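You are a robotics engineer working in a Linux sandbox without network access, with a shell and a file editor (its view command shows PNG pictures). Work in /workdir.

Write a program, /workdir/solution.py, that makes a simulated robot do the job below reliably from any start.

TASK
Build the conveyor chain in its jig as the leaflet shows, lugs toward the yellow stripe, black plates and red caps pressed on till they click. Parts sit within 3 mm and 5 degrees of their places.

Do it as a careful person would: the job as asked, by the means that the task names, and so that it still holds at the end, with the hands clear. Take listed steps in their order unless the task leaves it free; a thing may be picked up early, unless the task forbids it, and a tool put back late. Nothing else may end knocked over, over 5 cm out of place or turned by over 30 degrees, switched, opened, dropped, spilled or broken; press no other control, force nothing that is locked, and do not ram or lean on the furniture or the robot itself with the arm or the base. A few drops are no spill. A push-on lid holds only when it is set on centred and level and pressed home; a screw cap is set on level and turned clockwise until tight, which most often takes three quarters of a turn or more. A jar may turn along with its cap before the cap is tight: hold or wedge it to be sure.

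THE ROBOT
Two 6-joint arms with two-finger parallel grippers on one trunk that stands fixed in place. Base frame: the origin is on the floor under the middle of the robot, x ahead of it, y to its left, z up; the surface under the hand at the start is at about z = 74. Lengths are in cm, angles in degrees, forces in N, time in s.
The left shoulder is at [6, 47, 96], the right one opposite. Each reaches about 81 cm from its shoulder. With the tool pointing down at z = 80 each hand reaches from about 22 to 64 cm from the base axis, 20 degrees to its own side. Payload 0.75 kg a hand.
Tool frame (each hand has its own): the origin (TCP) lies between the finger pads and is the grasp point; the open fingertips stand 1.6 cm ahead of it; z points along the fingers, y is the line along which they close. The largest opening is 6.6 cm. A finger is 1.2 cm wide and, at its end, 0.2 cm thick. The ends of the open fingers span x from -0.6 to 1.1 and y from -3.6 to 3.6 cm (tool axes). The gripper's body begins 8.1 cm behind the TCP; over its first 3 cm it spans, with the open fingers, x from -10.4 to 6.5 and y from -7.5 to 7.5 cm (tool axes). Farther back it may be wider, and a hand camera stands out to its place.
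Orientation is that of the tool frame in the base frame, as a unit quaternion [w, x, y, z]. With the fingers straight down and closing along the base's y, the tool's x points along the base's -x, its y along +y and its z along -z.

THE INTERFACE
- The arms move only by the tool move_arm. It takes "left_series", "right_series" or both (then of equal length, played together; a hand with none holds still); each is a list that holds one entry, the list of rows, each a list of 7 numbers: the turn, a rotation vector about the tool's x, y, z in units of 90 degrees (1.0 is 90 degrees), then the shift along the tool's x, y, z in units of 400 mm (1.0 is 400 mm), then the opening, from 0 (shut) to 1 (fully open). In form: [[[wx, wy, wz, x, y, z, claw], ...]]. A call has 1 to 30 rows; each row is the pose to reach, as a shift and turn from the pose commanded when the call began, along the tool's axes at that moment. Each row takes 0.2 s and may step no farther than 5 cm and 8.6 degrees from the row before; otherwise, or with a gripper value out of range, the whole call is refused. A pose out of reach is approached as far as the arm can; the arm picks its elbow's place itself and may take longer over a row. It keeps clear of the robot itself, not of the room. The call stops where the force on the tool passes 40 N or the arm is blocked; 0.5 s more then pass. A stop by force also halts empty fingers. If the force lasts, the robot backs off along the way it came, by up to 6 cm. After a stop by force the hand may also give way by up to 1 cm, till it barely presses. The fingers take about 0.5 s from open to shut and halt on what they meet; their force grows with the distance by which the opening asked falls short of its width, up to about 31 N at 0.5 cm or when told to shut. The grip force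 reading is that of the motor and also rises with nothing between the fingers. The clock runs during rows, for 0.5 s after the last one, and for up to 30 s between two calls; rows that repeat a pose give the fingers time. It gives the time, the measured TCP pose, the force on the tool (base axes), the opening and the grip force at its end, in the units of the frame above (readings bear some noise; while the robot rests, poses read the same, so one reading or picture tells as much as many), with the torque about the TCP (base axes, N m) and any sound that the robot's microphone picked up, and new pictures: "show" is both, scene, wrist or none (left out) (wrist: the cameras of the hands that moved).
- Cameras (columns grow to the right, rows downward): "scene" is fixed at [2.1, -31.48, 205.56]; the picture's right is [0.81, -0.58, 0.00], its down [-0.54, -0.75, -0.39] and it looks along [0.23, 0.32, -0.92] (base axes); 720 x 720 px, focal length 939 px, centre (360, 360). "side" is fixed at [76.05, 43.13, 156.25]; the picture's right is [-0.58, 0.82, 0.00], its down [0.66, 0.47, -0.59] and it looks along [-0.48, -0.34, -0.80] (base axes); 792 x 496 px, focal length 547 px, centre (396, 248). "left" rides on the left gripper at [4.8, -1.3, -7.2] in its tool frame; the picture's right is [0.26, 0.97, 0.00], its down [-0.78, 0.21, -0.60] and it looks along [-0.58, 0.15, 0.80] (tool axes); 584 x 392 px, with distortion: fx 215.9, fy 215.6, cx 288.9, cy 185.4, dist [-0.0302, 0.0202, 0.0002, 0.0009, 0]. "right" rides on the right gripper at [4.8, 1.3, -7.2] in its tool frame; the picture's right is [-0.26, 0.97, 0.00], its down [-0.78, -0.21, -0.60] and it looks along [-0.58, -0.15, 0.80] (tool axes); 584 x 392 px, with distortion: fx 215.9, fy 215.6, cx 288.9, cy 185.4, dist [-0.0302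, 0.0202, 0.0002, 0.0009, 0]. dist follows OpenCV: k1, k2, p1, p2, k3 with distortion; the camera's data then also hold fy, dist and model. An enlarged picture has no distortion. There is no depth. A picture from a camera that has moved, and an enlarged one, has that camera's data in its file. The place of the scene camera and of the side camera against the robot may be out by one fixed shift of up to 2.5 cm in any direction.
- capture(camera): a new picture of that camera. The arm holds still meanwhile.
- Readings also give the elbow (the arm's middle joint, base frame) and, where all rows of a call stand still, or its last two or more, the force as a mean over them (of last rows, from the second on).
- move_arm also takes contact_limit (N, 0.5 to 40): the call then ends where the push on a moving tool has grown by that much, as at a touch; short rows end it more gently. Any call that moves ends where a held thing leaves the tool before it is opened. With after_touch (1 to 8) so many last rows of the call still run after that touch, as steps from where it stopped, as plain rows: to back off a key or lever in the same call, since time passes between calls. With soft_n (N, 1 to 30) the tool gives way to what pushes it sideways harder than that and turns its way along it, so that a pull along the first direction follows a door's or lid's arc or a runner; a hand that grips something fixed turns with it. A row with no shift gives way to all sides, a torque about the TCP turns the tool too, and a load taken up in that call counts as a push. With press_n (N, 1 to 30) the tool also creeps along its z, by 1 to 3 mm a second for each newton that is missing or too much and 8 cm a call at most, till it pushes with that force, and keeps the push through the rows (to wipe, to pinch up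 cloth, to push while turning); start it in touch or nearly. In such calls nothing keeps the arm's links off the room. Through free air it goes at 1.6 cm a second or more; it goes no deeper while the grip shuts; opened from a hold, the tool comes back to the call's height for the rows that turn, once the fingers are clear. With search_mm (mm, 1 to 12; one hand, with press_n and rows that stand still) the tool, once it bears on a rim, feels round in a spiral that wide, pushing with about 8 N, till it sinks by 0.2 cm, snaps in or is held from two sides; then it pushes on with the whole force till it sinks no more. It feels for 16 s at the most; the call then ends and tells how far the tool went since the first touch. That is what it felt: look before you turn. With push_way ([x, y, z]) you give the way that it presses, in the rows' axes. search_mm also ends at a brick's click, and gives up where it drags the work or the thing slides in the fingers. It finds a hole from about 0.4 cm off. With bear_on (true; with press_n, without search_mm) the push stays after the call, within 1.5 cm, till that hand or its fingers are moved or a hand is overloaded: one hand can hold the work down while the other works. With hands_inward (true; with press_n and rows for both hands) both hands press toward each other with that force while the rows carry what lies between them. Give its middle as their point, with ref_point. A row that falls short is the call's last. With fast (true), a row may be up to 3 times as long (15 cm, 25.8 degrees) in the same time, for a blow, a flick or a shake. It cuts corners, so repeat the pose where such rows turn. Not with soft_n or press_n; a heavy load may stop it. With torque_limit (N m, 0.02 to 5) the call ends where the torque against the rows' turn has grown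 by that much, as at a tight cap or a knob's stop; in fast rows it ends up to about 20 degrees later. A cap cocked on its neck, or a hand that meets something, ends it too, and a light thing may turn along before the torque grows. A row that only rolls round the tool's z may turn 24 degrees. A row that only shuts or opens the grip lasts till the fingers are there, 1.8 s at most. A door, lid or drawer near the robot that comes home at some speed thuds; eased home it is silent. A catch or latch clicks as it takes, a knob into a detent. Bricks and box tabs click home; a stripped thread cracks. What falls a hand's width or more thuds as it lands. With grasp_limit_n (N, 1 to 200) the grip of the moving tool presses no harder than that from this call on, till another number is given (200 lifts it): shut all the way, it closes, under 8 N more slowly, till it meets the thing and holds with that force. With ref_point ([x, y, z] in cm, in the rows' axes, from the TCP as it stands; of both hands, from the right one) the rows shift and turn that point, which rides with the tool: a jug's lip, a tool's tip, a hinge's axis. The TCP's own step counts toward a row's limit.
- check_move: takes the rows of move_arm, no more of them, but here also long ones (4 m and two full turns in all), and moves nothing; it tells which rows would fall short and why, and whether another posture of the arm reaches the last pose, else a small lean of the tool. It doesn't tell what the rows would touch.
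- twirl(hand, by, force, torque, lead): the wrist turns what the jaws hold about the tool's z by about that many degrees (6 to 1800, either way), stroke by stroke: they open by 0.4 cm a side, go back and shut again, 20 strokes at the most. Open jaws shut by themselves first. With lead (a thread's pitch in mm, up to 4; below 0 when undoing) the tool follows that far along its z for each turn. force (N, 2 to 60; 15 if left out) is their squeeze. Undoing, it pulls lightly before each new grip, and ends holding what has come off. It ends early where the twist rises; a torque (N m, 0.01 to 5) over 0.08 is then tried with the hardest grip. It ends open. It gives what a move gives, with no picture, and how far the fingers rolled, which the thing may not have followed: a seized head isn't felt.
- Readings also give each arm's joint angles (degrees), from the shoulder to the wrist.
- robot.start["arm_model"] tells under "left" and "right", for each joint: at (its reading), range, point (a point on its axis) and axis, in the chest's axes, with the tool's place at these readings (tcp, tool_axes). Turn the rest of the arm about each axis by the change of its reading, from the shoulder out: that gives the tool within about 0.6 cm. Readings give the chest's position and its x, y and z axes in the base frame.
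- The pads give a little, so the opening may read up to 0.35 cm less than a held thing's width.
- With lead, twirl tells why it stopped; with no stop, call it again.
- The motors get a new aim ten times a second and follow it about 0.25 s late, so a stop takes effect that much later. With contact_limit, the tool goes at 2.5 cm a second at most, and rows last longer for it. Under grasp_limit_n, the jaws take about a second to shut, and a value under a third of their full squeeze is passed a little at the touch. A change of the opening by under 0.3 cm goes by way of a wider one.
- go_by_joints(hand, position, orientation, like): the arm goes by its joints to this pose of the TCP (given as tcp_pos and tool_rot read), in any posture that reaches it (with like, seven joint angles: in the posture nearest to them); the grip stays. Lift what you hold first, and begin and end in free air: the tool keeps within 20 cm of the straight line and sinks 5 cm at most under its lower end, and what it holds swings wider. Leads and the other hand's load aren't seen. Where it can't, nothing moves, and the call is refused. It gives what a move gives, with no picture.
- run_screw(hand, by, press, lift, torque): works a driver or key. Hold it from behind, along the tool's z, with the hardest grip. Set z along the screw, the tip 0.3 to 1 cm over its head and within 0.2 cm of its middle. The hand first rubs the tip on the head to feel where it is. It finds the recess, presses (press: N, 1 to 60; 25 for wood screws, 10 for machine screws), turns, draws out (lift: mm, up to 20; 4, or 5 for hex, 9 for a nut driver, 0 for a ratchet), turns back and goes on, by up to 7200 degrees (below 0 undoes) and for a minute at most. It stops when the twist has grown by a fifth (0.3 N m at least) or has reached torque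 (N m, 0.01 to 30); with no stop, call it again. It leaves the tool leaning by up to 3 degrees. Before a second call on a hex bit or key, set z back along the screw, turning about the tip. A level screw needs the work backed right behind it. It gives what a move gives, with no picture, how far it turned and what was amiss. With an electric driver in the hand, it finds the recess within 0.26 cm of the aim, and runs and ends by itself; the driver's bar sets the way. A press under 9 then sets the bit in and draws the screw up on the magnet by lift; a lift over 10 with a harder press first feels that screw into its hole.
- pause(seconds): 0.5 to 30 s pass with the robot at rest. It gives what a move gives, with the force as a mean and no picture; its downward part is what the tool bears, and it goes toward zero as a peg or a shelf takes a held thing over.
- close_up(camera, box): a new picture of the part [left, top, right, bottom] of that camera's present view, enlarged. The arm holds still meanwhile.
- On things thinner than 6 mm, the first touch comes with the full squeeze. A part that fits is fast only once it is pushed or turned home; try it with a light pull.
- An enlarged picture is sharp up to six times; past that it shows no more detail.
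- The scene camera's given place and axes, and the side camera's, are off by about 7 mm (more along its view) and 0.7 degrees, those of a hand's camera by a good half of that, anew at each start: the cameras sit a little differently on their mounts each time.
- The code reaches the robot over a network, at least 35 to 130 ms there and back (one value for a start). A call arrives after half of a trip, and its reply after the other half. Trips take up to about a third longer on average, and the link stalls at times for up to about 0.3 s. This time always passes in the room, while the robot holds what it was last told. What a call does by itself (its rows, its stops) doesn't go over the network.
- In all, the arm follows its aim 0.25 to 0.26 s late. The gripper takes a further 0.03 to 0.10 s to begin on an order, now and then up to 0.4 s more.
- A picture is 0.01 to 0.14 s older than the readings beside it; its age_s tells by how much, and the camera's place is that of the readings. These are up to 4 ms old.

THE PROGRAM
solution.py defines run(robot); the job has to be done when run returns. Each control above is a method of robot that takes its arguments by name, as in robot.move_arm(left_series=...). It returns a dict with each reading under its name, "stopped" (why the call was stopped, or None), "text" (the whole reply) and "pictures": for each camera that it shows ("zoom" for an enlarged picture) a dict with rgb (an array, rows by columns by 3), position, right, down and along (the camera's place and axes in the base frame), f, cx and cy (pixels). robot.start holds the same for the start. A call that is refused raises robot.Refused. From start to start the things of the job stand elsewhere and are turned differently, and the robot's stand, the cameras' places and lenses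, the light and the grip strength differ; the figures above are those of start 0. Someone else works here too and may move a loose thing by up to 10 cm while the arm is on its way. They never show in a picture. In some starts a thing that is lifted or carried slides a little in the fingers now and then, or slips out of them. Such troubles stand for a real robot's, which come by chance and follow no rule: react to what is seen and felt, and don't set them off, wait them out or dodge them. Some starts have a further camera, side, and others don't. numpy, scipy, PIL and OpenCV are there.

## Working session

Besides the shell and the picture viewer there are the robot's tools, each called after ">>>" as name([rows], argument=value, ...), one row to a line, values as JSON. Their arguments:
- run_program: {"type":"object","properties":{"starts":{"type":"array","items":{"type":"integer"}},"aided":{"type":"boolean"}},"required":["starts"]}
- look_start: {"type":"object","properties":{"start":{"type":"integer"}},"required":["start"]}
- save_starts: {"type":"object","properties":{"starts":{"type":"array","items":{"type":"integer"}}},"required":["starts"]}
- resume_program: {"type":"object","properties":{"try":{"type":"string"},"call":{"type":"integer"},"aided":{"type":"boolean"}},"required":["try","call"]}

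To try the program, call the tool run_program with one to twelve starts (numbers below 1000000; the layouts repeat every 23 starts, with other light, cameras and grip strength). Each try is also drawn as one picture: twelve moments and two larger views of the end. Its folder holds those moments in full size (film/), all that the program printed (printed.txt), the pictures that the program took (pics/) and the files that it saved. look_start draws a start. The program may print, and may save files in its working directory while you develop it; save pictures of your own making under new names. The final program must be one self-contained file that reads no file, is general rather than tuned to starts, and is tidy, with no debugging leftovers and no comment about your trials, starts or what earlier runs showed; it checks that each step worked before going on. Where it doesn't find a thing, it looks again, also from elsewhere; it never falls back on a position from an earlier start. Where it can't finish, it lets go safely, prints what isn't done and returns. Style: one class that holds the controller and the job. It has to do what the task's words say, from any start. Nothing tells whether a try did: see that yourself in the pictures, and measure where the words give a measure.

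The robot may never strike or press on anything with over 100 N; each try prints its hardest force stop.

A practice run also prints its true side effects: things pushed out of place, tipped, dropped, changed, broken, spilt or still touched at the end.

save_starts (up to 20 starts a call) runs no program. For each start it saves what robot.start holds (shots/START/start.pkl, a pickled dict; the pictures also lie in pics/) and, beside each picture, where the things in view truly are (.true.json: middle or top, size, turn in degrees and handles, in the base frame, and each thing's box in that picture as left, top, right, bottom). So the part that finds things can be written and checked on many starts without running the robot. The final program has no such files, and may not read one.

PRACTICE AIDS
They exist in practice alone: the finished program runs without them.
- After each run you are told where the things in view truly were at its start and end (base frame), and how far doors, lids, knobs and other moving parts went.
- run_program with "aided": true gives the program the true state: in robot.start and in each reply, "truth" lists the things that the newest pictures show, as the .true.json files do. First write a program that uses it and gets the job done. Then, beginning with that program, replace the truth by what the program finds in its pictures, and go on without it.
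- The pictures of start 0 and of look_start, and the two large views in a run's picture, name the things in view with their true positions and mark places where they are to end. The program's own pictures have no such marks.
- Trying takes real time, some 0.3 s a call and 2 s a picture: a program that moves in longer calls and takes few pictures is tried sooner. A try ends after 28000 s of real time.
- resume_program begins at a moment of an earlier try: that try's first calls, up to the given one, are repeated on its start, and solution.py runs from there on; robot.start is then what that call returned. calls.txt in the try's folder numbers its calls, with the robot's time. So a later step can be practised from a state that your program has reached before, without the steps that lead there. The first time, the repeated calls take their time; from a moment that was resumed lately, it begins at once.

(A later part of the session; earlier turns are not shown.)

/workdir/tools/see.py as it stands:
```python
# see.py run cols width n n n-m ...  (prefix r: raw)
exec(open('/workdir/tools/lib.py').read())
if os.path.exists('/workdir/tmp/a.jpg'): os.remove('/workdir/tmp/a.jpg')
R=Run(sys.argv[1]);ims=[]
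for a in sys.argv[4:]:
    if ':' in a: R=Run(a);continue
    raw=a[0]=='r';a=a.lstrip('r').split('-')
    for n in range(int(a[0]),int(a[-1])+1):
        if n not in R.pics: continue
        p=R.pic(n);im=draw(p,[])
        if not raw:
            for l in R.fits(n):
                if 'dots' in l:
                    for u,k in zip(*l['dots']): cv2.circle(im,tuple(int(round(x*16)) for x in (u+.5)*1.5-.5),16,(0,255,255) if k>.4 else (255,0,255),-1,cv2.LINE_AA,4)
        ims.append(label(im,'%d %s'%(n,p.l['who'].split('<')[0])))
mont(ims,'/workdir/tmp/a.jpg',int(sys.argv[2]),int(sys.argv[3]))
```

```bash
cd /workdir; cat src/65*; cat src/70*; cat src/55*
```

```text
    # ------------------------------------------------------------ finding the parts

    def obstacles(self, but=None):
        """The solids of all that stands on the table."""
        solids = self.leaflet + solids_at(self.assembly(), self.jig)
        return sum((solids_at(thing.kind.shape, thing.pose) for thing in self.loose if thing is not but), solids)

    def surroundings(self):
        """The solids of the robot's own base and of what may stand beside the table."""
        base = pose(np.mean([arm.errors[AT_BASE] for arm in self.arms], axis=0))
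        return solids_at(SURROUNDINGS, base)

    def find_leaflet(self, arm):
        spot = self.jig[:2, 3] + (22, 0)
        self.hover(arm, spot, 32, -15 * arm.sign)
        picture = self.look(arm, (*spot, TABLE), 32)
        doubt, hiders = spread([0.5, 2, 4], [2, 2, 0.1]), self.in_hand(arm)
        for guess in islice(search(LEAFLET_TEMPLATE, picture, spot + [[-14, -25], [14, 25]], 0.6), 1):
            fits = [fit(LEAFLET, guess @ pose((0, y, 0)), [picture], doubt, 16, hiders) for y in range(-12, 13, 3)]
            self.leaflet = solids_at(LEAFLET, max(fits, key=lambda one: one.score).pose)

    def identify(self, arm, kinds, guess):
        """Takes a close look at something seen, and notes it if it is one of the kinds."""
        picture = self.look(arm, carry(guess, kinds[0].corners), 1.2)
        hiders = self.in_hand(arm)
        tries = []
        for reach in (20, 12):
            for kind, yaw in product(kinds, (0, 180)):
                if yaw == 0 or kind is LUG_PLATE:
                    found = fit(kind.shape, guess @ pose(yaw=yaw), [picture], spread(3, 0.8), reach, hiders)
                    tries.append((fit(kind.shape, found.pose, [picture], spread(4, 0.8), 8, hiders), kind))
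            found, kind = max(tries, key=lambda one: (one[0].score - 0.3) * one[0].count)
            guess = pose(found.pose[:3, 3], yaw=yaw_of(found.pose))
        if found.score > (0.52 if kind is BUSH_LINK else 0.57) and -1 < found.pose[2, 3] - TABLE < 3:
            self.loose.append(SimpleNamespace(kind=kind, pose=resting(kind, found.pose, 0.5), misses=[]))

    def scan(self, arm, spot, leeway=0.0):
        """Looks over the table around a spot and notes the things there that are not known yet."""
        self.hover(arm, spot, 32)
        area = np.array(spot) + [[-11, -14], [11, 14]]
        area[0, 0] = max(area[0, 0], self.jig[0, 3] - 22.5)
        picture = self.look(arm, np.c_[oblong(*area.T.ravel()), [TABLE] * 4], 4)
        for template, least, kinds in SOUGHT:
            for guess in search(template, picture, area + [[-1.5], [1.5]], least - leeway):
                middle = carry(template.plane, [(*guess[:2, 3], 0)])
                middle += 2 * unit(middle - picture.camera[:3, 3])
                known = [solid for thing in self.loose if (thing.kind is TRAY) == (kinds[0] is TRAY)
                         for solid in solids_at(thing.kind.shape, thing.pose)]
                if not hidden(middle, picture.camera[:3, 3], known + self.leaflet + solids_at(JIG, self.jig), 0.3)[0]:
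                    self.identify(arm, kinds, guess)

    def survey(self, arm, leeway=0.0):
        """Scans an arm's half of the table."""
        for spot in self.jig[:2, 3] + LOOKOUTS * (1, arm.sign):
            self.scan(arm, spot, leeway)

    def open_seats(self):
        return [seat for seat in SEATS if not any(seat is done for done in self.built)]

    def parts_of(self, kind):
        return [thing for thing in self.loose if thing.kind is kind]

    def surplus(self, kind):
        return len(self.parts_of(kind)) - sum(seat.kind is kind for seat in self.open_seats())

    def strays(self, arm, kind, picture, point, reach, count):
        """The likeliest poses near a point of a part that is none of the known things."""
        known = [(thing.kind, thing.pose) for thing in self.loose if self.surplus(thing.kind) <= 0]
        known += [(kind, self.jig @ seat.pose) for seat in self.built if seat.kind is kind]
        masks = self.leaflet + self.surroundings() + self.in_hand(arm)
        masks += [solid for one, frame in known for solid in solids_at(one.shape, frame)]
        template = tumbled_template(kind, np.array(point), picture.camera[:3, 3])
        return list(islice(search(template, picture, reach * np.array([[-1, -1], [1, 1]]), 0.55, masks), count))

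    def support(self, kind, found, picture, hiders):
        """The merit of a part's fit, less that of the chain's edges that show where the part would hide them."""
        seen = visible_edges(kind.shape, found.pose, picture)
        if part_coloured(sample(picture.rgb, (seen.pixels - 3 * seen.normals)[None])).mean() < 0.5:
            return 0
        whole = fit(self.assembly(), self.jig, [picture], spread(0.5, 0.15), 12, hiders)
        hiders = hiders + solids_at(kind.shape, found.pose)
        rest = fit(self.assembly(), whole.pose, [picture], spread(0.01, 0.001), 3, hiders)
        return merit(found) - max(merit(whole) - merit(rest), 0)

    def examine(self, arm, kind, point):
        """Looks from two sides at what may be a part in any pose; notes it and tells so if both pictures agree."""
        pictures, hiders = [], []
        for aside in (-5, 5):
            self.hover(arm, point[:2] + (2, aside), 15)
            pictures.append(self.look(arm, point, kind.radius + 2.5))
            hiders.append(self.in_hand(arm))
        best, frame = 20, None
        for way, height in product((1, -1), (1, 4)):
            views = pictures[::way], hiders[::way]
            guesses = self.strays(arm, kind, views[0][0], (*point[:2], TABLE + height), 3, 3)
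            for guess in guesses + [turned_over(kind, guess) for guess in guesses[:1]]:
                fits = fit_in_both(kind.shape, guess, *views)
                lowest = carry(fits[0].pose, kind.corners)[:, 2].min() - TABLE
                dbg('  try %.2f %.2f' % (fits[0].score, fits[1].score), fits[0].count, fits[1].count, fmt(fits[0].pose))
                if min(map(merit, fits)) > best and -0.7 < lowest < 6 and tilt_of(fits[0].pose) < kind.tips + 10:
                    worth = min(self.support(kind, *view) for view in zip(fits, *views))
                    dbg('  support %.0f %.0f' % (min(map(merit, fits)), worth))
                    if worth > best:
                        best, frame = worth, fits[0].pose
        if frame is not None:
            dbg('NOTE found', fmt(frame))
            self.loose.append(SimpleNamespace(kind=kind, pose=resting(kind, frame, 0.3), misses=[]))
        return frame is not None

    def hunt(self, arm, kind, spot):
        """Looks around a spot for a part that may lie tipped over or on other things; tells whether it was found."""
        self.hover(arm, spot, 32)
        point = (*spot, TABLE + 2)
        guesses = self.strays(arm, kind, self.look(arm, point, 17), point, 13, 4)
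        return any(self.examine(arm, kind, carry(guess, kind.middle)) for guess in guesses)

    def look_for(self, arm, part):
        """Forgets a part that is not where it was, and looks around there."""
        self.loose = [thing for thing in self.loose if thing is not part]
        if self.surplus(part.kind) >= 0 or not self.hunt(arm, part.kind, part.pose[:2, 3]):
            self.scan(arm, part.pose[:2, 3])

    def check_trays(self, arm, point):
        """Looks again at the trays that a hand may have shifted while it was at a point."""
        for tray in self.parts_of(TRAY):
            if norm(tray.pose[:3, 3] - point) < 12:
                self.look_for(arm, tray)

    def seek(self, kind):
        """Looks for a missing part: among the things of which there seem to be too many, and then all over."""
        for thing in self.loose:
            if not self.parts_of(kind) and thing.kind is not TRAY and self.surplus(thing.kind) > 0:
                self.look_for(min(self.arms, key=lambda arm: norm(arm.shoulder - thing.pose[:3, 3])), thing)
        for leeway, arm in product((0, 0.1), self.arms):
            if not self.parts_of(kind):
                self.survey(arm, leeway)
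        for back, arm, step in product((0, 5), self.arms, LOOKOUTS):
            if not self.parts_of(kind):
                self.hunt(arm, kind, self.jig[:2, 3] + (step - back) * (1, arm.sign))

    def sight(self, arm, part):
        """Measures a loose part's pose afresh; tells whether it is still there."""
        picture = self.look(arm, carry(part.pose, part.kind.corners), 1.5)
        shape, hiders = part.kind.shape, self.in_hand(arm)
        doubt = spread(3 if part.kind.radius > 2 else 0.5, 0.4)
        found = fit(shape, part.pose, [picture], doubt, 14, hiders)
        for tilt in TILTS if part.kind.radius > 2 else TILTS[:1]:
            if found.score < 0.75:
                start = slide(shape, part.pose @ pose(axes=turn(tilt)), picture, 60, hiders, (-5, 0, 5))
                start = fit(shape, start, [picture], doubt, 20, hiders).pose
                found = better(found, fit(shape, start, [picture], doubt, 8, hiders))
        if part.kind is LUG_PLATE:
            turned = fit(shape, found.pose @ pose(yaw=180), [picture], doubt, 14, hiders)
            found = max(found, turned, key=lambda one: one.score)
        other = turned_over(part.kind, found.pose)
        if part.kind is CAP and fit(BORE, other, [picture], spread(0.5, 0.1), 8, hiders).score > 0.45:
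            found.pose = other
        if found.score > 0.45:
            part.pose = resting(part.kind, found.pose, 0)
        return found.score > 0.45

    # ------------------------------------------------------------ choosing arm and grasp

    def strain(self, arm, tools, stretch=0.0):
        """A cost for each pose that grows toward the joints' limits and is infinite `stretch` degrees beyond them."""
        raised = np.array(tools)
        raised[..., 2, 3] = CARRY_LEVEL
        joints = joints_for(arm, [tools, raised])
        room = np.minimum(joints - JOINT_LIMITS[0], JOINT_LIMITS[1] - joints).min((0, -1))
        costs = np.where(room > 0, 2 * np.exp(-room / 8), 2 - 5 * room) + 8 * tools[..., 2, 1] ** 2
        wrist_aside = np.abs(tools[..., 1, 3] - arm.lengths[4] * tools[..., 1, 2])
        return np.where((room > -stretch) & (tools[..., 2, 2] < -0.6) & (wrist_aside < 62), costs, np.inf)

    def crowding(self, part, tools, widths, slack):
        """A cost for each pose by how near the hand comes to other things; the last axis runs over the widths."""
        solids = self.obstacles(part) + self.surroundings() + TABLE_TOP
        solids = [solid for solid in solids if clearance(tools[..., :3, 3], [solid]).min() < 16]
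        costs = []
        for column, width in zip(tools.swapaxes(0, 1), widths):
            points, needed = hand_points(min(width + slack, FULL_OPENING), width)
            points = np.array([carry(tool, points) for tool in column])
            costs.append(6 * np.maximum(1 - clearance(points + UP * 0.3, solids) / needed, 0).max(1) ** 2)
        return np.array(costs).T

    def free_spots(self, part):
        """Poses on the table at which a part could be set down, and costs for how near they are to other things."""
        spots = np.array([(*self.jig[:2, 3] + step, TABLE) for step in product(range(-15, 16, 3), range(-30, 31, 3))])
        room = clearance(spots - UP * 10, self.obstacles(part)) - part.kind.radius
        room = np.minimum(room, (spots[:, 0] - 24) / 2)
        yaws = range(0, 360 // len(part.kind.turns), 30)
        return (np.array([pose(spot, yaw=yaw) for spot in spots[room > 0.8] for yaw in yaws]),
                np.repeat(6 * np.exp(-room[room > 0.8] / 1.5), len(yaws)))

    def takes(self, part, grasps):
        """The cost of picking a part up for each arm, slack, turn and grasp."""
        tools = part.pose @ part.kind.turns[:, None] @ np.array([grasp.tool for grasp in grasps])
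        widths = [grasp.width for grasp in grasps]
        floors = TABLE_TOP + [solids_at(TRAY.shape, tray.pose)[0] for tray in self.parts_of(TRAY)]
        raised = shifted(tools, -UP * min(clearance(part.pose[:3, 3], floors), 0))
        costs = np.array([self.crowding(part, raised, widths, slack) + 0.5 / slack for slack in SLACKS])
        costs += [grasp.cost + 2.5 * len(part.misses) * (grasp.width > 0) for grasp in grasps] + shunned(part, tools)
        return np.array([costs + self.strain(arm, tools, 2.5) for arm in self.arms])

    def gives(self, part, seat, takes):
        """Where a part may go next, its seat first, and the cost from there on for each arm, place, turn and grasp."""
        grasps, home = part.kind.grasps, self.jig @ seat.pose
        tools = part.kind.turns[:, None] @ np.array([grasp.tool for grasp in grasps])
        own, widths = np.array([(grasp.cost, grasp.width) for grasp in grasps]).T
        at_home = self.crowding(part, home @ tools, widths, 0.7) + [0 if grasp.steady else np.inf for grasp in grasps]
        seats = np.array([at_home + self.strain(arm, home @ tools) for arm in self.arms])
        if (takes + seats.min(1)).min() <= DETOUR:
            return [home], seats[:, None]
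        spots, near = self.free_spots(part)
        near += DETOUR + 0.02 * norm(spots[:, :3, 3] - home[:3, 3], axis=1)
        there = np.array([self.strain(arm, spots[:, None, None] @ tools) for arm in self.arms])
        onward = (there.min(2) + own + seats.min(1)[:, None]).min((0, 2)) + near
        best = np.argsort((there.min(2) + takes[:, None]).min((0, 2)) + onward)[:24]
        there = there[:, best] + [self.crowding(part, spot @ tools, widths, SLACKS[0]) for spot in spots[best]]
        onward = (there.min(2) + own + seats.min(1)[:, None]).min((0, 2)) + near[best]
        return [home, *spots[best]], np.hstack([seats[:, None], there + onward[:, None, None]])

    def plan(self, part, seat):
        """The cheapest next move for a part: into its seat, to a spot from which it can get there, or upright."""
        kind = part.kind
        tipped = tilt_of(part.pose) > TIPPED and kind.righting
        grasps = kind.righting if tipped else kind.grasps
        takes = self.takes(part, grasps)
        goals, gives = [None], np.zeros(takes.shape)
        if not tipped:
            goals, gives = self.gives(part, seat, takes.min((1, 2)))
        totals = takes.min((1, 2)) + gives.min((1, 2))
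        side, index = least_at(totals)
        slack, turned = least_at(takes[side][..., index])
        goal, goal_turned = least_at(gives[side][..., index])
        width = grasps[index].width
        return SimpleNamespace(cost=totals.min(), arm=self.arms[side], part=part, grasp=grasps[index],
                               opening=width and width + SLACKS[slack], turn=kind.turns[turned], goal=goals[goal],
                               goal_turn=kind.turns[goal_turned], seats=goal == 0 and not tipped)

# ---------------------------------------------------------------- the kinds of parts and their seats

def new_kind(name, shape, turns, holds=(), rolls=(), tips=180, level=0.0, entries=(), clicks=False, proof=0.47):
    """A kind of thing, which looks the same at the yaws in `turns` and may lie tipped by up to `tips` degrees.

    A hold is (gripped point, height of the fingertips, yaw of the hand, width, cost), and gives grasps that lean
    about the line of the grip; one of no width hooks the shut fingertips into a hole. A roll is (gripped point,
    yaw, width), and gives grasps from all round that line.
    `level` is the height of the seated part's underside over the jig's top, and `entries` are the heights at which
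    it must be lined up on its way down. `proof` is the share of its edges that must show for it to count as seated.
    """
    grasps, righting = [], []
    for (point, low, yaw, width, cost), flip, lean in product(holds, (0, 180), np.radians(range(-48, 49, 8))):
        depth = (point[2] - low - 0.5 * abs(np.sin(lean))) / np.cos(lean)
        tool = pose(point, DOWN @ turn((0, lean, 0)), yaw + flip) @ pose(UP * (depth - FINGERTIP))
        grasps.append(SimpleNamespace(tool=tool, width=width, cost=cost + 6 * lean ** 2, flush=low == 0,
                                      steady=cost < 3 and abs(lean) < 0.6))
    for (point, yaw, width), flip, lean in product(rolls, (0, 180), np.radians(range(-180, 180, 10))):
        tool = pose(point, DOWN @ turn((0, lean, 0)), yaw + flip) @ pose(UP * (0.3 - FINGERTIP))
        fingers = carry(tool, hand_points(width + 0.7, width + 0.5)[0])
        if not hidden(fingers, carry(tool, -UP * 50), shape.solids, 0.1).any():
            righting.append(SimpleNamespace(tool=tool, width=width, cost=4 * abs(lean), flush=False))
    corners = np.vstack([corners for _, corners in shape.solids])
    height = corners[:, 2].max()
    return SimpleNamespace(name=name, shape=shape, turns=np.array([pose(yaw=yaw) for yaw in turns]), tips=tips,
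                           grasps=grasps, righting=righting, level=level, entries=entries, clicks=clicks, proof=proof,
                           corners=corners, radius=norm(corners[:, :2], axis=1).max(), height=height,
                           middle=UP * height / 2)


ROUND = range(0, 360, 20)
PIN_TOP, NECK_TOP, POST_TOP, BUSH_TOP = 3.7, 2.4, 2.0, 1.9
PIN_LINK = new_kind("pin link", pin_link_shape(), (0, 180), tips=130, level=-SHEET, entries=[0], proof=0.62,
                    holds=[((0, 0, 1.0), 0.8, 90, 5.86, 0), ((0, 0, 0.2), 0, 0, 2.39, 3)]
                    + [((ENDS[1], 0, 1.8), 0.7, yaw, 0.78, 4) for yaw in (0, 45, 90, 135)]
                    + [((ENDS[1], 0, 3.4), 2.6, yaw, 0.78, 8) for yaw in (15, 45, 75, 105, 135, 165)],
                    rolls=[((0, 0, 1.8), 90, 5.86), ((ENDS[1], 0, 1.8), 90, 0.78)])
BUSH_LINK = new_kind("bush link", bush_link_shape(), (0, 180), level=0, entries=[PIN_TOP, POST_TOP],
                     holds=[((ENDS[1], 0, 1.0), 0.6, 90, 1.48, 0), ((0, 0, 0.2), 0, 0, 2.39, 2.5)]
                     + [((ENDS[1], 0, 1.0), 0.6, yaw, 1.48, 3) for yaw in (0, 50, 130)],
                     rolls=[((ENDS[1], 0, 1.65), 90, 1.48), ((0, 0, 0.2), 0, 2.39)])
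ROLLER = new_kind("roller", roller_shape(), ROUND, tips=100, level=SHEET, entries=[PIN_TOP, NECK_TOP, BUSH_TOP],
                  holds=[((0, 0, 0.6), 0.3, 0, 2.86, 0)], rolls=[((0, 0, 0.8), 0, 2.86)], proof=0.38)
BLACK_PLATE = new_kind("black plate", black_plate_shape(), (0, 180), tips=55, level=2.0, entries=[PIN_TOP, NECK_TOP],
                       holds=[((x, 0, 0.2), low, 0, 2.39, 2 * x + 1 + 2 * low) for x in (0, 1.1, 2.2)
                              for low in (0, -0.25, -0.5)] + [((ENDS[1], 0, 0.3), 0, 90, 0, 10)], clicks=True)
LUG_PLATE = new_kind("lug plate", lug_plate_shape(), (0,), level=2.4, entries=[PIN_TOP],
                     holds=[((0, 2.015, 1.0), 0.6, 0, 0.33, 0), ((0, 2.015, 0.8), 0.4, 90, 2.76, 3)],
                     rolls=[((0, 2.015, 1.0), 90, 2.76)])
CAP = new_kind("cap", cap_shape(), ROUND, level=2.8, entries=[PIN_TOP], holds=[((0, 0, 0.45), 0.2, 0, 1.5, 0)],
               rolls=[((0, 0, 0.55), 0, 1.5)], clicks=True)
TRAY = new_kind("tray", tray_shape(), (0, 180))

# The leaflet's steps in their order, with the chain's joints numbered from 0 to 5 along the jig.
INNER, OUTER = ([0, 1], [2, 3], [4, 5]), ([1, 2], [3, 4])


def new_seat(kind, joints):
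    """A place in the chain, with the heights of the tops that a part has to get over on its way there."""
    stands = {PIN_TOP: any(0 < joint < 5 for joint in joints), POST_TOP: 0 in joints or 5 in joints}
    return SimpleNamespace(kind=kind, joints=joints, pose=pose(((np.mean(joints) - 2.5) * PITCH, 0, kind.level)),
                           entries=[top for top in kind.entries if stands.get(top, True)])


def ends_of(seat, frame):
    """Where a part for the seat has its joints when it is at this pose."""
    return carry(frame, [(x, 0, 0) for x in (ENDS if len(seat.joints) > 1 else [0])])


SEATS = [new_seat(kind, joints) for kind, places in (
    (PIN_LINK, OUTER), (BUSH_LINK, INNER), (ROLLER, [[k] for k in range(6)]), (BLACK_PLATE, INNER),
    (LUG_PLATE, OUTER), (CAP, [[k] for k in range(1, 5)])) for joints in places]

JIG, LEAFLET, BORE = jig_shape(), leaflet_shape(), bore_shape()
TABLE_TOP = blocks_shape((-200, 200, -200, 200, TABLE)).solids
SURROUNDINGS = blocks_shape((-50, 18.5, -60, 60, 83), (-50, 100, 68, 90, 150), (-50, 100, -90, -68, 150))
JIG_TEMPLATE = level_template(JIG_HEIGHT, 3, 180, (oblong(-16, 16, -2.975, 2.1), BLUE), (STRIPE, YELLOW))
LEAFLET_TEMPLATE = level_template(0, 1.5, 25, ([(0, 21.1), (0, -21.1)], LIGHT), ([(8, 22), (0, 21.1)], LIGHT),
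                                ([(0, -21.1), (8, -22)], LIGHT))
# Outlines to search for, the share of each that must show, and the kinds that it may turn out to be.
SOUGHT = ((level_template(0.4, 4, 90, (TRAY_OUTLINE, LIGHT)), 0.65, [TRAY]),
          (level_template(0.6, 12, 0, (circle(0.78, 12)[:, :2], RED)), 0.78, [CAP]),
          (level_template(1.5, 10, 0, (circle(1.45, 12)[:, :2], LIGHT), (circle(0.78, 12)[::-1, :2], LIGHT)), 0.8,
           [ROLLER]),
          (level_template(0.7, 8, 90, (OUTLINE, DARK)), 0.68, [BUSH_LINK, BLACK_PLATE]),
          (level_template(0.7, 8, 90, (OUTLINE, ANY)), 0.8, [PIN_LINK, LUG_PLATE]),
          (level_template(1.0, 8, 90, (OUTLINE, ANY), *[(circle(0.44, 6)[:, :2] + (x, 0), ANY) for x in ENDS * 2]), 0.7,
           [LUG_PLATE]))


def turned_over(kind, frame):
    """The pose at which a part shows much the same outline with its other side up."""
    return frame @ pose(UP * (SHEET if kind.radius > 2 else kind.height), DOWN)


def nearly_level(part, lean):
    """How a held part stands on a spot when it is as level as a hand that leans by so many degrees can hold it."""
    lean = np.clip(np.arctan2(part.grip[0, 2], -part.grip[2, 2]), -np.radians(lean), np.radians(lean))
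    axes = tipping((np.sin(lean), 0, -np.cos(lean)) @ part.grip[:3, :3], UP)
    return pose(-UP * (part.kind.corners @ axes[2]).min(), axes)


def shunned(part, tools):
    """A cost for each pose of the hand by how much it is like those that failed with this part."""
    distances = [norm(tools - missed, axis=(-2, -1)) for missed in part.misses]
    return sum((3 * np.exp(-distance) for distance in distances), np.zeros(tools.shape[:-2]))


def resting(kind, frame, play):
    """A measured pose, set level if it nearly is, and then down on the table if that is within the play."""
    if tilt_of(frame) > (2 if kind is BLACK_PLATE or kind is LUG_PLATE else 4):
        return frame
    frame = pose(frame[:3, 3], yaw=yaw_of(frame))
    if frame[2, 3] < TABLE + play and play:
        frame[2, 3] = TABLE
    return frame
```

```bash
cd /workdir; W=170 ./lg 042:307 720 822 'try|miss|fit_in_both|support' | grep -v "sight<" | cut -c1-170 | head -150; ls runs/042_start307/pics | grep png | awk -F_ '$1>720 && $1<825{printf "%s ", $1}'
```

```text
[720] l swing<travel<hover 7 (29.37 29.86 106.37 y-0.2 t2.6) lag [-0.5 -0.3 -0.6 0.7 0.7 -0.8] F [1.3, -0.3, -1.2] w 6.6
[722] fit pin link identify<scan<look_for s=0.32 n=224 (32.26 31.98 73.32 y0.5 t3.2) <-0.0 -3.2 0.5 | 0.31 0.10 -0.68>
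[722] fit pin link identify<scan<look_for s=0.32 n=227 (32.29 31.96 73.28 y0.7 t5.6) <-1.6 -2.2 -0.0 | 0.02 -0.01 -0.04>
[722] fit lug plate identify<scan<look_for s=0.51 n=172 (32.25 31.94 73.34 y0.9 t6.9) <-0.8 -6.8 0.9 | 0.29 0.07 -0.66>
[722] fit lug plate identify<scan<look_for s=0.52 n=172 (32.28 31.95 73.24 y0.6 t10.7) <-0.2 -3.8 -0.4 | 0.03 0.01 -0.10>
[722] fit lug plate identify<scan<look_for s=0.46 n=171 (32.19 31.81 73.71 y-179.6 t10.5) <-9.0 -5.4 -0.0 | 0.23 -0.06 -0.29>
[722] fit lug plate identify<scan<look_for s=0.57 n=169 (32.18 31.77 73.86 y-179.9 t17.6) <-6.6 -2.7 -1.1 | -0.02 -0.05 0.16>
[722] fit pin link identify<scan<look_for s=0.33 n=221 (32.48 32.06 72.24 y180.0 t3.6) <3.6 -0.0 -0.1 | 0.30 0.30 -1.62>
[722] fit pin link identify<scan<look_for s=0.33 n=220 (32.76 32.12 71.48 y-179.7 t3.2) <-0.8 -1.6 0.3 | 0.28 0.05 -0.77>
[722] fit lug plate identify<scan<look_for s=0.46 n=171 (32.23 31.84 73.51 y-179.8 t10.6) <-7.9 -7.1 -0.3 | 0.06 0.08 -0.35>
[722] fit lug plate identify<scan<look_for s=0.56 n=170 (32.19 31.78 73.79 y179.9 t17.1) <-6.4 -2.2 -1.3 | -0.04 -0.06 0.28>
[722] fit lug plate identify<scan<look_for s=0.51 n=172 (32.24 31.94 73.37 y1.0 t7.1) <-0.7 -7.1 0.9 | 0.06 0.18 -0.49>
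[722] fit lug plate identify<scan<look_for s=0.52 n=172 (32.28 31.95 73.25 y0.6 t10.6) <-0.3 -3.5 -0.5 | 0.03 0.01 -0.13>
[723] fit pin link identify<scan<look_for s=0.20 n=219 (39.31 36.45 73.13 y-30.2 t2.9) <2.7 -1.1 -1.8 | 0.35 0.57 -0.87>
[723] fit pin link identify<scan<look_for s=0.19 n=219 (39.30 36.42 73.21 y-30.5 t3.2) <-0.0 -0.6 -0.3 | -0.01 -0.02 0.08>
[723] fit lug plate identify<scan<look_for s=0.29 n=172 (39.30 36.26 72.68 y-30.7 t16.7) <-14.9 7.6 -2.3 | 0.34 0.38 -1.32>
[723] fit lug plate identify<scan<look_for s=0.30 n=172 (39.19 36.13 73.10 y-31.4 t18.5) <-2.4 -0.8 -0.8 | -0.11 -0.12 0.42>
[723] fit lug plate identify<scan<look_for s=0.30 n=167 (39.39 36.37 72.15 y150.5 t11.8) <-8.9 7.7 -0.9 | 0.43 0.49 -1.85>
[723] fit lug plate identify<scan<look_for s=0.31 n=167 (39.78 36.75 70.71 y150.7 t10.6) <1.1 -0.6 0.2 | 0.39 0.39 -1.44>
[723] fit pin link identify<scan<look_for s=0.25 n=219 (40.93 37.74 66.85 y149.4 t3.1) <-2.7 1.5 -1.2 | 1.15 0.99 -3.86>
[723] fit pin link identify<scan<look_for s=0.33 n=219 (41.18 37.90 66.09 y147.3 t6.9) <-3.0 -5.6 -2.1 | 0.25 0.16 -0.76>
[723] fit lug plate identify<scan<look_for s=0.35 n=167 (40.38 37.24 68.77 y149.4 t8.5) <-7.5 3.9 -1.3 | 0.60 0.49 -1.94>
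[723] fit lug plate identify<scan<look_for s=0.37 n=167 (40.50 37.33 68.38 y149.1 t8.3) <-0.3 -1.0 -0.3 | 0.12 0.09 -0.39>
[723] fit lug plate identify<scan<look_for s=0.30 n=172 (40.06 36.95 69.95 y-30.8 t11.4) <-10.3 4.8 -1.5 | 0.28 0.19 -0.76>
[723] fit lug plate identify<scan<look_for s=0.30 n=172 (39.97 36.84 70.31 y-31.2 t13.1) <-1.9 -0.3 -0.5 | -0.10 -0.10 0.36>
[723] PLAN lug plate [3, 4] left cost 1.6 (32.18 31.77 73.86 y-179.9 t17.6) tool (32.15 30.44 76.62 y-4.3 t17.3) w 0.33 1.9300000000000002 True (41.48 1.92 78.40 y-88.3 t
[724] l swing<travel<approach 6 (31.88 30.14 83.66 y-4.6 t17.9) lag [ 0.2 0.4 0.3 0.5 -0.5 -0.5] F [1.0, -0.3, 0.5] w 6.6
[726] PLAN lug plate [3, 4] left cost 6.6 (32.10 31.76 74.22 y0.9 t21.6) tool (31.95 34.43 75.54 y-179.1 t21.6) w 0.33 1.03 True (41.48 1.92 78.40 y-88.3 t0.0)
[727] l swing<travel<approach 23 (31.98 33.52 86.87 y161.7 t22.1) lag [ 0.5 -0.7 0.3 0.9 -0.2 -0.5] F [4.3, -0.1, -1.6] w 6.6
[728] l swing<travel<approach 4 (31.74 34.06 82.57 y-179.0 t22.2) lag [ 0.5 0.4 0.2 0.8 -0.3 -0.3] F [1.2, 0.2, 2.4] w 6.6
[730] l swing<travel<hover 23 (29.72 30.24 103.59 y21.2 t5.5) lag [-0.4 -0.6 -0.7 0.7 0.3 -0.3] F [0.2, 0.3, -2.7] w 6.6
[731] l swing<travel<hover 3 (29.07 30.53 106.29 y-0.3 t3.3) lag [-0.1 -0.7 -0.3 0.6 0.1 0.1] F [0.6, 0.0, -3.4] w 6.6
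[733] l swing<travel<hover 6 (41.40 35.36 89.03 y-0.1 t0.8) lag [ 0.3 0.7 -0. 0.8 -0.5 -0.3] F [-0.1, -0.1, 0.9] w 6.6
[735] l swing<travel<hover 3 (41.55 45.24 88.70 y0.1 t1.1) lag [ 0.2 -1. -0.1 1.2 0. -0.3] F [6.2, 0.2, -1.3] w 6.6
[737] l swing<travel<hover 4 (38.79 30.49 88.91 y-0.3 t0.8) lag [ 0.1 -1.5 0.6 0.9 0.1 -0.8] F [4.2, -1.3, -1.5] w 6.6
[739] l swing<travel<hover 3 (38.85 40.77 88.96 y0.0 t1.1) lag [-0.1 -1.6 0.6 1.3 -0.2 -0.7] F [5.9, -1.4, -1.5] w 6.6
[741] l swing<travel<hover 3 (43.25 34.15 88.80 y-0.1 t0.8) lag [-0. -0.1 -0.2 0.8 0. -0.6] F [-4.3, 0.7, -0.1] w 6.6
[743] l swing<travel<hover 3 (43.29 44.45 88.83 y0.1 t1.1) lag [-0.3 -1.5 0.4 1.2 -0.3 -0.7] F [6.1, 0.0, -1.1] w 6.6
[745] l swing<travel<hover 5 (44.71 26.04 88.91 y-0.5 t0.8) lag [ 0.3 0. -0.1 0.9 0. -0.6] F [-5.1, 2.1, 0.0] w 6.6
[747] l swing<travel<hover 3 (44.93 36.29 88.87 y-0.1 t0.8) lag [ 0.3 -1.8 0.7 0.9 -0.4 -0.1] F [6.1, 0.4, -1.1] w 6.6
[749] l swing<travel<hover 7 (28.98 30.58 106.14 y0.0 t3.1) lag [-0.2 -0.4 -0.9 0.7 0.6 -0.3] F [0.6, -1.1, -2.5] w 6.6
[751] fit pin link identify<scan<look_for s=0.34 n=197 (32.39 32.00 72.86 y-0.3 t2.9) <-0.7 -2.9 -0.3 | 0.41 0.11 -1.14>
[751] fit pin link identify<scan<look_for s=0.35 n=195 (32.31 31.99 73.24 y0.5 t4.8) <-0.7 -1.8 0.7 | -0.08 -0.01 0.37>
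[751] fit lug plate identify<scan<look_for s=0.48 n=172 (32.26 31.95 73.34 y1.3 t6.3) <-0.9 -6.3 1.3 | 0.28 0.07 -0.66>
[751] fit lug plate identify<scan<look_for s=0.49 n=172 (32.31 31.96 73.13 y0.9 t10.8) <-0.4 -4.4 -0.5 | 0.05 0.01 -0.20>
[751] fit lug plate identify<scan<look_for s=0.41 n=170 (32.21 31.84 73.65 y-179.2 t9.5) <-8.0 -5.2 0.5 | 0.23 -0.05 -0.35>
[751] fit lug plate identify<scan<look_for s=0.55 n=169 (32.21 31.78 73.75 y-179.8 t18.7) <-8.4 -3.9 -1.7 | -0.00 -0.06 0.10>
[751] fit pin link identify<scan<look_for s=0.41 n=197 (32.62 32.09 71.59 y-179.4 t4.5) <4.5 -0.1 0.4 | 0.41 0.31 -2.16>
[751] fit pin link identify<scan<look_for s=0.42 n=175 (32.99 32.16 70.91 y-179.5 t7.6) <2.4 -3.0 -0.0 | 0.37 0.07 -0.68>
[751] fit lug plate identify<scan<look_for s=0.42 n=170 (32.24 31.84 73.51 y-179.6 t9.5) <-7.0 -6.4 -0.2 | 0.04 0.06 -0.24>
[751] fit lug plate identify<scan<look_for s=0.55 n=169 (32.21 31.79 73.73 y-179.9 t18.7) <-8.9 -3.3 -1.6 | -0.03 -0.06 0.21>
[751] fit lug plate identify<scan<look_for s=0.48 n=172 (32.28 31.96 73.24 y1.2 t7.2) <-1.0 -7.1 1.0 | 0.07 0.18 -0.51>
[751] fit lug plate identify<scan<look_for s=0.49 n=172 (32.31 31.96 73.13 y0.9 t11.0) <-0.3 -3.8 -0.4 | 0.03 0.00 -0.11>
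[752] fit pin link identify<scan<look_for s=0.19 n=219 (39.06 36.39 73.68 y-31.4 t4.3) <1.3 -4.0 -2.9 | 0.21 0.38 -0.32>
[752] fit pin link identify<scan<look_for s=0.24 n=219 (38.99 36.20 74.35 y-33.1 t8.7) <-2.0 -4.6 -1.6 | -0.07 -0.20 0.67>
[752] fit lug plate identify<scan<look_for s=0.29 n=172 (39.35 36.26 72.57 y-30.6 t17.3) <-15.3 8.2 -2.2 | 0.49 0.24 -1.43>
[752] fit lug plate identify<scan<look_for s=0.30 n=172 (39.20 36.10 73.14 y-31.3 t19.4) <-2.7 -0.7 -0.8 | -0.15 -0.16 0.57>
[752] fit lug plate identify<scan<look_for s=0.30 n=167 (39.55 36.45 71.68 y150.0 t11.8) <-9.5 6.9 -1.4 | 0.69 0.43 -2.32>
[752] fit lug plate identify<scan<look_for s=0.31 n=166 (39.89 36.77 70.41 y150.8 t11.0) <1.7 0.9 0.7 | 0.35 0.33 -1.27>
[752] fit pin link identify<scan<look_for s=0.25 n=219 (41.09 37.68 66.57 y149.2 t3.7) <-3.5 1.1 -1.6 | 1.19 0.91 -3.84>
[752] fit pin link identify<scan<look_for s=0.33 n=219 (41.31 37.82 65.88 y147.2 t7.5) <-2.8 -5.3 -2.0 | 0.23 0.14 -0.69>
[752] fit lug plate identify<scan<look_for s=0.34 n=167 (40.44 37.17 68.71 y149.8 t9.1) <-7.4 5.2 -0.9 | 0.55 0.40 -1.70>
[752] fit lug plate identify<scan<look_for s=0.36 n=167 (40.59 37.27 68.24 y149.1 t8.7) <-0.7 -1.8 -0.7 | 0.16 0.10 -0.46>
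[752] fit lug plate identify<scan<look_for s=0.29 n=172 (40.23 36.98 69.51 y-30.7 t11.4) <-10.3 5.0 -1.6 | 0.34 0.21 -0.90>
[752] fit lug plate identify<scan<look_for s=0.30 n=172 (40.20 36.94 69.62 y-31.0 t12.5) <-1.3 -0.1 -0.3 | -0.03 -0.04 0.11>
[753] fit lug plate identify<scan<look_for s=0.46 n=172 (32.24 31.94 73.44 y1.4 t5.7) <-0.5 -5.7 1.4 | 0.27 0.06 -0.56>
[753] fit lug plate identify<scan<look_for s=0.48 n=172 (32.31 31.96 73.19 y1.0 t10.6) <-0.5 -4.9 -0.5 | 0.06 0.01 -0.25>
[753] fit lug plate identify<scan<look_for s=0.39 n=168 (32.22 31.86 73.61 y-178.8 t8.8) <-7.2 -5.1 0.9 | 0.24 -0.03 -0.39>
[753] fit lug plate identify<scan<look_for s=0.55 n=165 (32.21 31.78 73.77 y-179.8 t18.7) <-9.3 -3.8 -2.2 | -0.01 -0.08 0.16>
[753] fit lug plate identify<scan<look_for s=0.41 n=168 (32.24 31.84 73.60 y-179.8 t7.3) <-3.6 -6.4 -0.1 | 0.03 0.06 -0.17>
[753] fit lug plate identify<scan<look_for s=0.54 n=166 (32.22 31.78 73.71 y-180.0 t18.7) <-12.2 -3.4 -1.9 | -0.02 -0.05 0.12>
[753] fit lug plate identify<scan<look_for s=0.46 n=172 (32.24 31.94 73.45 y1.5 t6.1) <-0.4 -6.1 1.3 | 0.03 0.17 -0.31>
[753] fit lug plate identify<scan<look_for s=0.48 n=172 (32.31 31.96 73.19 y1.0 t10.7) <-0.6 -4.5 -0.5 | 0.06 0.01 -0.26>
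[754] fit lug plate identify<scan<look_for s=0.20 n=172 (38.53 36.69 73.45 y-30.1 t4.0) <-2.8 2.9 -1.6 | 0.05 0.18 -0.55>
[754] fit lug plate identify<scan<look_for s=0.21 n=172 (38.52 36.64 73.45 y-30.2 t7.2) <-2.6 1.8 -0.0 | -0.01 -0.06 -0.00>
[754] fit lug plate identify<scan<look_for s=0.28 n=167 (39.31 36.53 71.82 y150.4 t12.0) <-9.2 7.7 -0.9 | 0.83 0.02 -2.18>
[754] fit lug plate identify<scan<look_for s=0.31 n=167 (40.11 36.92 69.77 y149.6 t10.1) <0.6 -2.4 -0.8 | 0.80 0.39 -2.05>
[754] fit lug plate identify<scan<look_for s=0.35 n=167 (40.59 37.30 68.20 y149.2 t8.6) <-7.8 3.7 -0.5 | 0.48 0.38 -1.57>
[754] fit lug plate identify<scan<look_for s=0.37 n=167 (40.65 37.34 68.01 y148.9 t8.7) <-0.4 -0.9 -0.3 | 0.07 0.04 -0.18>
[754] fit lug plate identify<scan<look_for s=0.29 n=172 (40.40 37.14 68.89 y-30.9 t10.2) <-9.4 4.1 -0.6 | 0.30 0.21 -0.88>
[754] fit lug plate identify<scan<look_for s=0.29 n=172 (40.28 37.01 69.35 y-31.6 t12.2) <-2.4 -0.8 -0.7 | -0.12 -0.12 0.45>
[755] fit lug plate identify<scan<look_for s=0.15 n=170 (34.82 34.39 75.62 y76.7 t0.9) <-0.4 0.8 0.9 | -0.41 -0.12 1.62>
[755] fit lug plate identify<scan<look_for s=0.15 n=170 (34.78 34.39 75.71 y76.8 t1.8) <0.4 1.0 0.1 | -0.03 -0.01 0.09>
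[755] fit lug plate identify<scan<look_for s=0.14 n=170 (34.88 34.41 75.38 y-102.9 t1.7) <1.7 -0.3 1.3 | -0.35 -0.10 1.38>
[755] fit lug plate identify<scan<look_for s=0.16 n=170 (34.87 34.43 75.51 y-102.5 t3.5) <1.3 -1.6 0.3 | -0.01 0.02 0.13>
[755] fit lug plate identify<scan<look_for s=0.14 n=170 (34.78 34.38 75.76 y-103.4 t0.6) <-0.6 -0.1 -0.9 | -0.09 -0.05 0.25>
[755] fit lug plate identify<scan<look_for s=0.15 n=169 (34.72 34.33 75.97 y-104.0 t2.9) <-2.1 -0.9 -0.6 | -0.06 -0.04 0.21>
[755] fit lug plate identify<scan<look_for s=0.15 n=170 (34.79 34.39 75.69 y76.9 t2.7) <0.5 2.6 -0.6 | -0.08 -0.03 0.17>
[755] fit lug plate identify<scan<look_for s=0.15 n=170 (34.77 34.38 75.75 y76.8 t2.8) <-0.4 0.2 -0.1 | -0.02 -0.01 0.06>
[756] l swing<travel<hover 4 (22.37 19.08 106.11 y-0.2 t0.3) lag [-0.1 0.6 -0.4 0.2 -0.7 -0.3] F [-2.8, 2.2, -2.3] w 6.6
[758] fit bush link identify<scan<survey s=0.20 n=299 (17.25 30.55 73.42 y-88.4 t6.3) <1.7 6.1 1.7 | -0.08 0.05 -0.58>
[758] fit bush link identify<scan<survey s=0.20 n=301 (17.26 30.46 73.40 y-88.4 t6.9) <1.3 0.2 0.0 | 0.00 -0.09 -0.02>
[758] fit black plate identify<scan<survey s=0.38 n=123 (17.27 30.44 73.95 y-88.4 t1.3) <0.8 -1.0 1.5 | -0.06 -0.06 -0.05>
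[758] fit black plate identify<scan<survey s=0.39 n=122 (17.28 30.44 73.95 y-88.3 t2.0) <-0.1 -0.8 0.1 | 0.00 -0.00 0.00>
[758] fit bush link identify<scan<survey s=0.21 n=296 (17.25 30.57 73.39 y-88.4 t6.1) <-0.3 6.1 -0.1 | -0.02 0.13 -0.56>
[758] fit bush link identify<scan<survey s=0.20 n=300 (17.25 30.63 73.42 y-88.4 t6.9) <3.3 0.2 -0.0 | -0.00 0.06 0.03>
[758] fit black plate identify<scan<survey s=0.37 n=124 (17.27 30.55 73.70 y-88.4 t1.2) <0.5 1.1 -0.1 | -0.01 0.11 -0.25>
[758] fit black plate identify<scan<survey s=0.38 n=124 (17.25 30.58 73.67 y-88.4 t3.2) <-0.6 2.1 0.0 | -0.01 0.03 -0.03>
[759] fit bush link identify<scan<survey s=0.21 n=308 (17.61 18.26 73.53 y-88.4 t3.5) <-0.0 3.5 1.6 | 0.03 -0.24 -0.47>
[759] fit bush link identify<scan<survey s=0.22 n=308 (17.60 18.24 73.40 y-88.4 t6.3) <2.0 2.5 0.1 | -0.01 -0.02 -0.12>
[759] fit black plate identify<scan<survey s=0.39 n=118 (17.61 18.82 73.70 y-88.3 t0.1) <0.1 0.0 1.7 | 0.02 0.32 -0.30>
[759] fit black plate identify<scan<survey s=0.38 n=120 (17.61 18.83 73.70 y-88.3 t0.4) <0.3 0.1 -0.0 | -0.00 0.01 -0.01>
[759] fit bush link identify<scan<survey s=0.19 n=308 (17.59 18.82 73.45 y-88.3 t5.8) <0.9 5.8 0.0 | -0.02 -0.01 -0.25>
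[759] fit bush link identify<scan<survey s=0.19 n=308 (17.59 18.83 73.42 y-88.3 t6.1) <0.3 0.2 0.0 | -0.00 0.01 -0.03>
[759] fit black plate identify<scan<survey s=0.38 n=118 (17.61 18.83 73.70 y-88.3 t0.2) <0.2 0.0 -0.0 | 0.00 0.00 0.00>
[759] fit black plate identify<scan<survey s=0.38 n=120 (17.61 18.83 73.70 y-88.3 t0.5) <0.2 0.1 0.0 | -0.00 -0.00 -0.00>
[760] fit bush link identify<scan<survey s=0.08 n=308 (17.57 15.28 73.34 y-85.2 t4.0) <0.7 4.0 0.1 | -0.01 0.16 -0.66>
[760] fit bush link identify<scan<survey s=0.08 n=308 (17.56 15.31 73.19 y-85.2 t5.8) <-2.4 1.6 0.0 | -0.01 0.02 -0.15>
[760] fit black plate identify<scan<survey s=0.17 n=111 (17.59 15.30 73.54 y-85.2 t0.2) <-0.1 0.0 0.0 | 0.01 0.18 -0.46>
[760] fit black plate identify<scan<survey s=0.17 n=116 (17.58 15.33 73.47 y-85.2 t0.5) <-0.3 -0.1 0.0 | -0.01 0.02 -0.07>
[760] fit bush link identify<scan<survey s=0.07 n=308 (17.57 15.33 73.25 y-85.1 t3.5) <-0.5 3.4 0.1 | -0.01 0.01 -0.22>
[760] fit bush link identify<scan<survey s=0.08 n=308 (17.56 15.32 73.17 y-85.1 t6.0) <-1.0 2.4 -0.0 | -0.01 -0.01 -0.08>
[760] fit black plate identify<scan<survey s=0.17 n=111 (17.59 15.31 73.43 y-85.2 t0.1) <-0.1 0.0 -0.0 | 0.01 -0.02 -0.04>
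[760] fit black plate identify<scan<survey s=0.17 n=116 (17.58 15.33 73.44 y-85.2 t0.5) <-0.4 -0.2 0.0 | -0.01 0.02 0.01>
[761] fit bush link identify<scan<survey s=0.21 n=291 (17.19 32.72 73.35 y-88.4 t6.4) <-1.3 6.2 1.5 | -0.14 0.09 -0.65>
[761] fit bush link identify<scan<survey s=0.20 n=293 (17.19 32.68 73.34 y-88.4 t6.4) <1.5 0.2 0.0 | 0.00 -0.03 -0.01>
[761] fit black plate identify<scan<survey s=0.35 n=124 (17.21 32.76 73.63 y-88.4 t0.2) <-0.0 0.2 1.6 | -0.12 0.14 -0.37>
[761] fit black plate identify<scan<survey s=0.36 n=124 (17.21 32.71 73.66 y-88.3 t1.6) <1.6 0.1 0.0 | 0.00 -0.05 0.03>
[761] fit bush link identify<scan<survey s=0.19 n=296 (17.20 32.67 73.46 y-88.4 t4.7) <2.0 4.2 0.0 | -0.01 -0.04 -0.20>
[761] fit bush link identify<scan<survey s=0.21 n=296 (17.19 32.72 73.36 y-88.4 t6.9) <0.5 2.2 0.1 | -0.01 0.05 -0.09>
[761] fit black plate identify<scan<survey s=0.36 n=124 (17.21 32.73 73.64 y-88.3 t0.8) <0.8 0.1 -0.0 | 0.00 0.02 -0.02>
[761] fit black plate identify<scan<survey s=0.36 n=124 (17.21 32.72 73.64 y-88.3 t1.5) <0.7 -0.1 0.0 | 0.00 -0.01 -0.00>
[762] fit bush link identify<scan<survey s=0.19 n=304 (17.39 25.68 73.42 y-88.4 t6.0) <-0.0 6.0 -3.1 | 0.05 -0.07 -0.58>
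[762] fit bush link identify<scan<survey s=0.19 n=308 (17.39 25.63 73.37 y-88.4 t6.4) <1.5 0.2 -0.0 | 0.00 -0.05 -0.04>
[762] fit black plate identify<scan<survey s=0.39 n=122 (17.41 25.62 73.92 y-88.3 t0.7) <0.3 0.6 -3.1 | 0.08 -0.13 -0.08>
[762] fit black plate identify<scan<survey s=0.39 n=122 (17.40 25.72 73.64 y-88.4 t1.6) <1.2 -0.1 -0.1 | -0.01 0.10 -0.28>
[762] fit bush link identify<scan<survey s=0.19 n=308 (17.38 25.78 73.39 y-88.4 t6.0) <0.8 6.0 0.0 | -0.02 0.06 -0.26>
[762] fit bush link identify<scan<survey s=0.19 n=307 (17.38 25.76 73.37 y-88.4 t6.2) <0.2 0.1 0.0 | -0.00 -0.02 -0.02>
[762] fit black plate identify<scan<survey s=0.38 n=122 (17.41 25.70 73.66 y-88.4 t0.9) <0.9 -0.0 0.0 | 0.00 -0.01 0.02>
[762] fit black plate identify<scan<survey s=0.39 n=122 (17.40 25.71 73.94 y-88.4 t2.0) <0.7 -1.1 -0.0 | -0.00 0.01 0.27>
[763] fit bush link identify<scan<survey s=0.20 n=301 (17.32 27.93 73.37 y-88.4 t6.1) <0.2 6.1 1.7 | -0.01 0.05 -0.63>
[763] fit bush link identify<scan<survey s=0.20 n=300 (17.32 27.71 73.29 y-88.3 t6.7) <0.4 0.6 0.1 | 0.00 -0.21 -0.08>
[763] fit black plate identify<scan<survey s=0.38 n=123 (17.34 27.85 73.84 y-88.3 t1.1) <0.2 -1.1 1.7 | 0.01 -0.02 -0.16>
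[763] fit black plate identify<scan<survey s=0.37 n=122 (17.34 27.79 73.63 y-88.3 t0.9) <0.4 1.7 0.0 | 0.00 -0.06 -0.21>
[763] fit bush link identify<scan<survey s=0.19 n=301 (17.34 27.52 73.44 y-88.4 t4.1) <-0.1 4.1 -0.0 | -0.00 -0.27 -0.19>
[763] fit bush link identify<scan<survey s=0.20 n=301 (17.33 27.45 73.34 y-88.4 t6.1) <0.2 2.1 0.0 | -0.00 -0.08 -0.10>
[763] fit black plate identify<scan<survey s=0.37 n=124 (17.34 27.84 73.60 y-88.3 t0.4) <-0.3 0.3 0.0 | 0.00 0.05 -0.03>
[763] fit black plate identify<scan<survey s=0.38 n=122 (17.34 27.77 73.82 y-88.3 t0.7) <0.4 -1.0 -0.0 | -0.00 -0.07 0.21>
[764] fit bush link identify<scan<survey s=0.17 n=308 (17.79 11.18 73.15 y-88.2 t4.7) <-0.0 4.7 1.8 | 0.09 -0.32 -0.85>
[764] fit bush link identify<scan<survey s=0.18 n=308 (17.77 10.98 72.27 y-88.5 t7.5) <-1.5 2.7 -0.3 | -0.02 -0.20 -0.88>
[764] fit black plate identify<scan<survey s=0.33 n=122 (17.80 11.21 73.47 y-88.4 t1.8) <0.5 1.7 1.6 | 0.09 -0.29 -0.53>
[764] fit black plate identify<scan<survey s=0.32 n=122 (17.80 11.17 73.38 y-88.3 t2.3) <0.4 0.3 0.0 | 0.00 -0.04 -0.09>
[764] fit bush link identify<scan<survey s=0.20 n=308 (17.80 11.04 73.31 y-88.3 t4.3) <0.1 4.3 0.1 | -0.00 -0.13 -0.07>
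[764] fit bush link identify<scan<survey s=0.22 n=304 (17.79 11.05 73.12 y-88.4 t6.5) <2.1 1.9 -0.0 | -0.01 0.01 -0.19>
[764] fit black plate identify<scan<survey s=0.32 n=122 (17.81 11.21 73.46 y-88.4 t0.3) <0.2 0.2 -0.0 | 0.01 0.04 0.08>
[764] fit black plate identify<scan<survey s=0.33 n=122 (17.81 11.21 73.46 y-88.4 t0.6) <-0.0 0.3 0.0 | -0.00 0.00 0.00>
[765] fit bush link identify<scan<survey s=0.18 n=308 (17.47 22.95 73.42 y-88.3 t6.0) <0.5 6.0 -3.0 | 0.01 0.07 -0.58>
[765] fit bush link identify<scan<survey s=0.18 n=308 (17.46 23.06 73.31 y-88.3 t7.0) <2.5 0.2 0.0 | -0.00 0.11 -0.11>
[765] fit black plate identify<scan<survey s=0.36 n=123 (17.48 23.04 73.65 y-88.3 t0.4) <0.3 0.2 -3.1 | 0.02 0.16 -0.35>
[765] fit black plate identify<scan<survey s=0.36 n=121 (17.48 23.05 73.67 y-88.4 t0.9) <0.5 0.1 -0.0 | -0.00 0.01 0.01>
723 724 727 730 732 737 739 741 748 750 758 761 763 765 767 769 771 774 776 778 779 780 782 786 789 791 794 796 798 800 802 804 806 809 810 811 812 813 814 816 817 818 819 820 821 822 823 824 
```

```bash
cd /workdir; python3 tools/see.py 042:307 4 480 693 695 r703 722 725 r732 779 781 784 787 r801 r804
```

```text
(no output)
```

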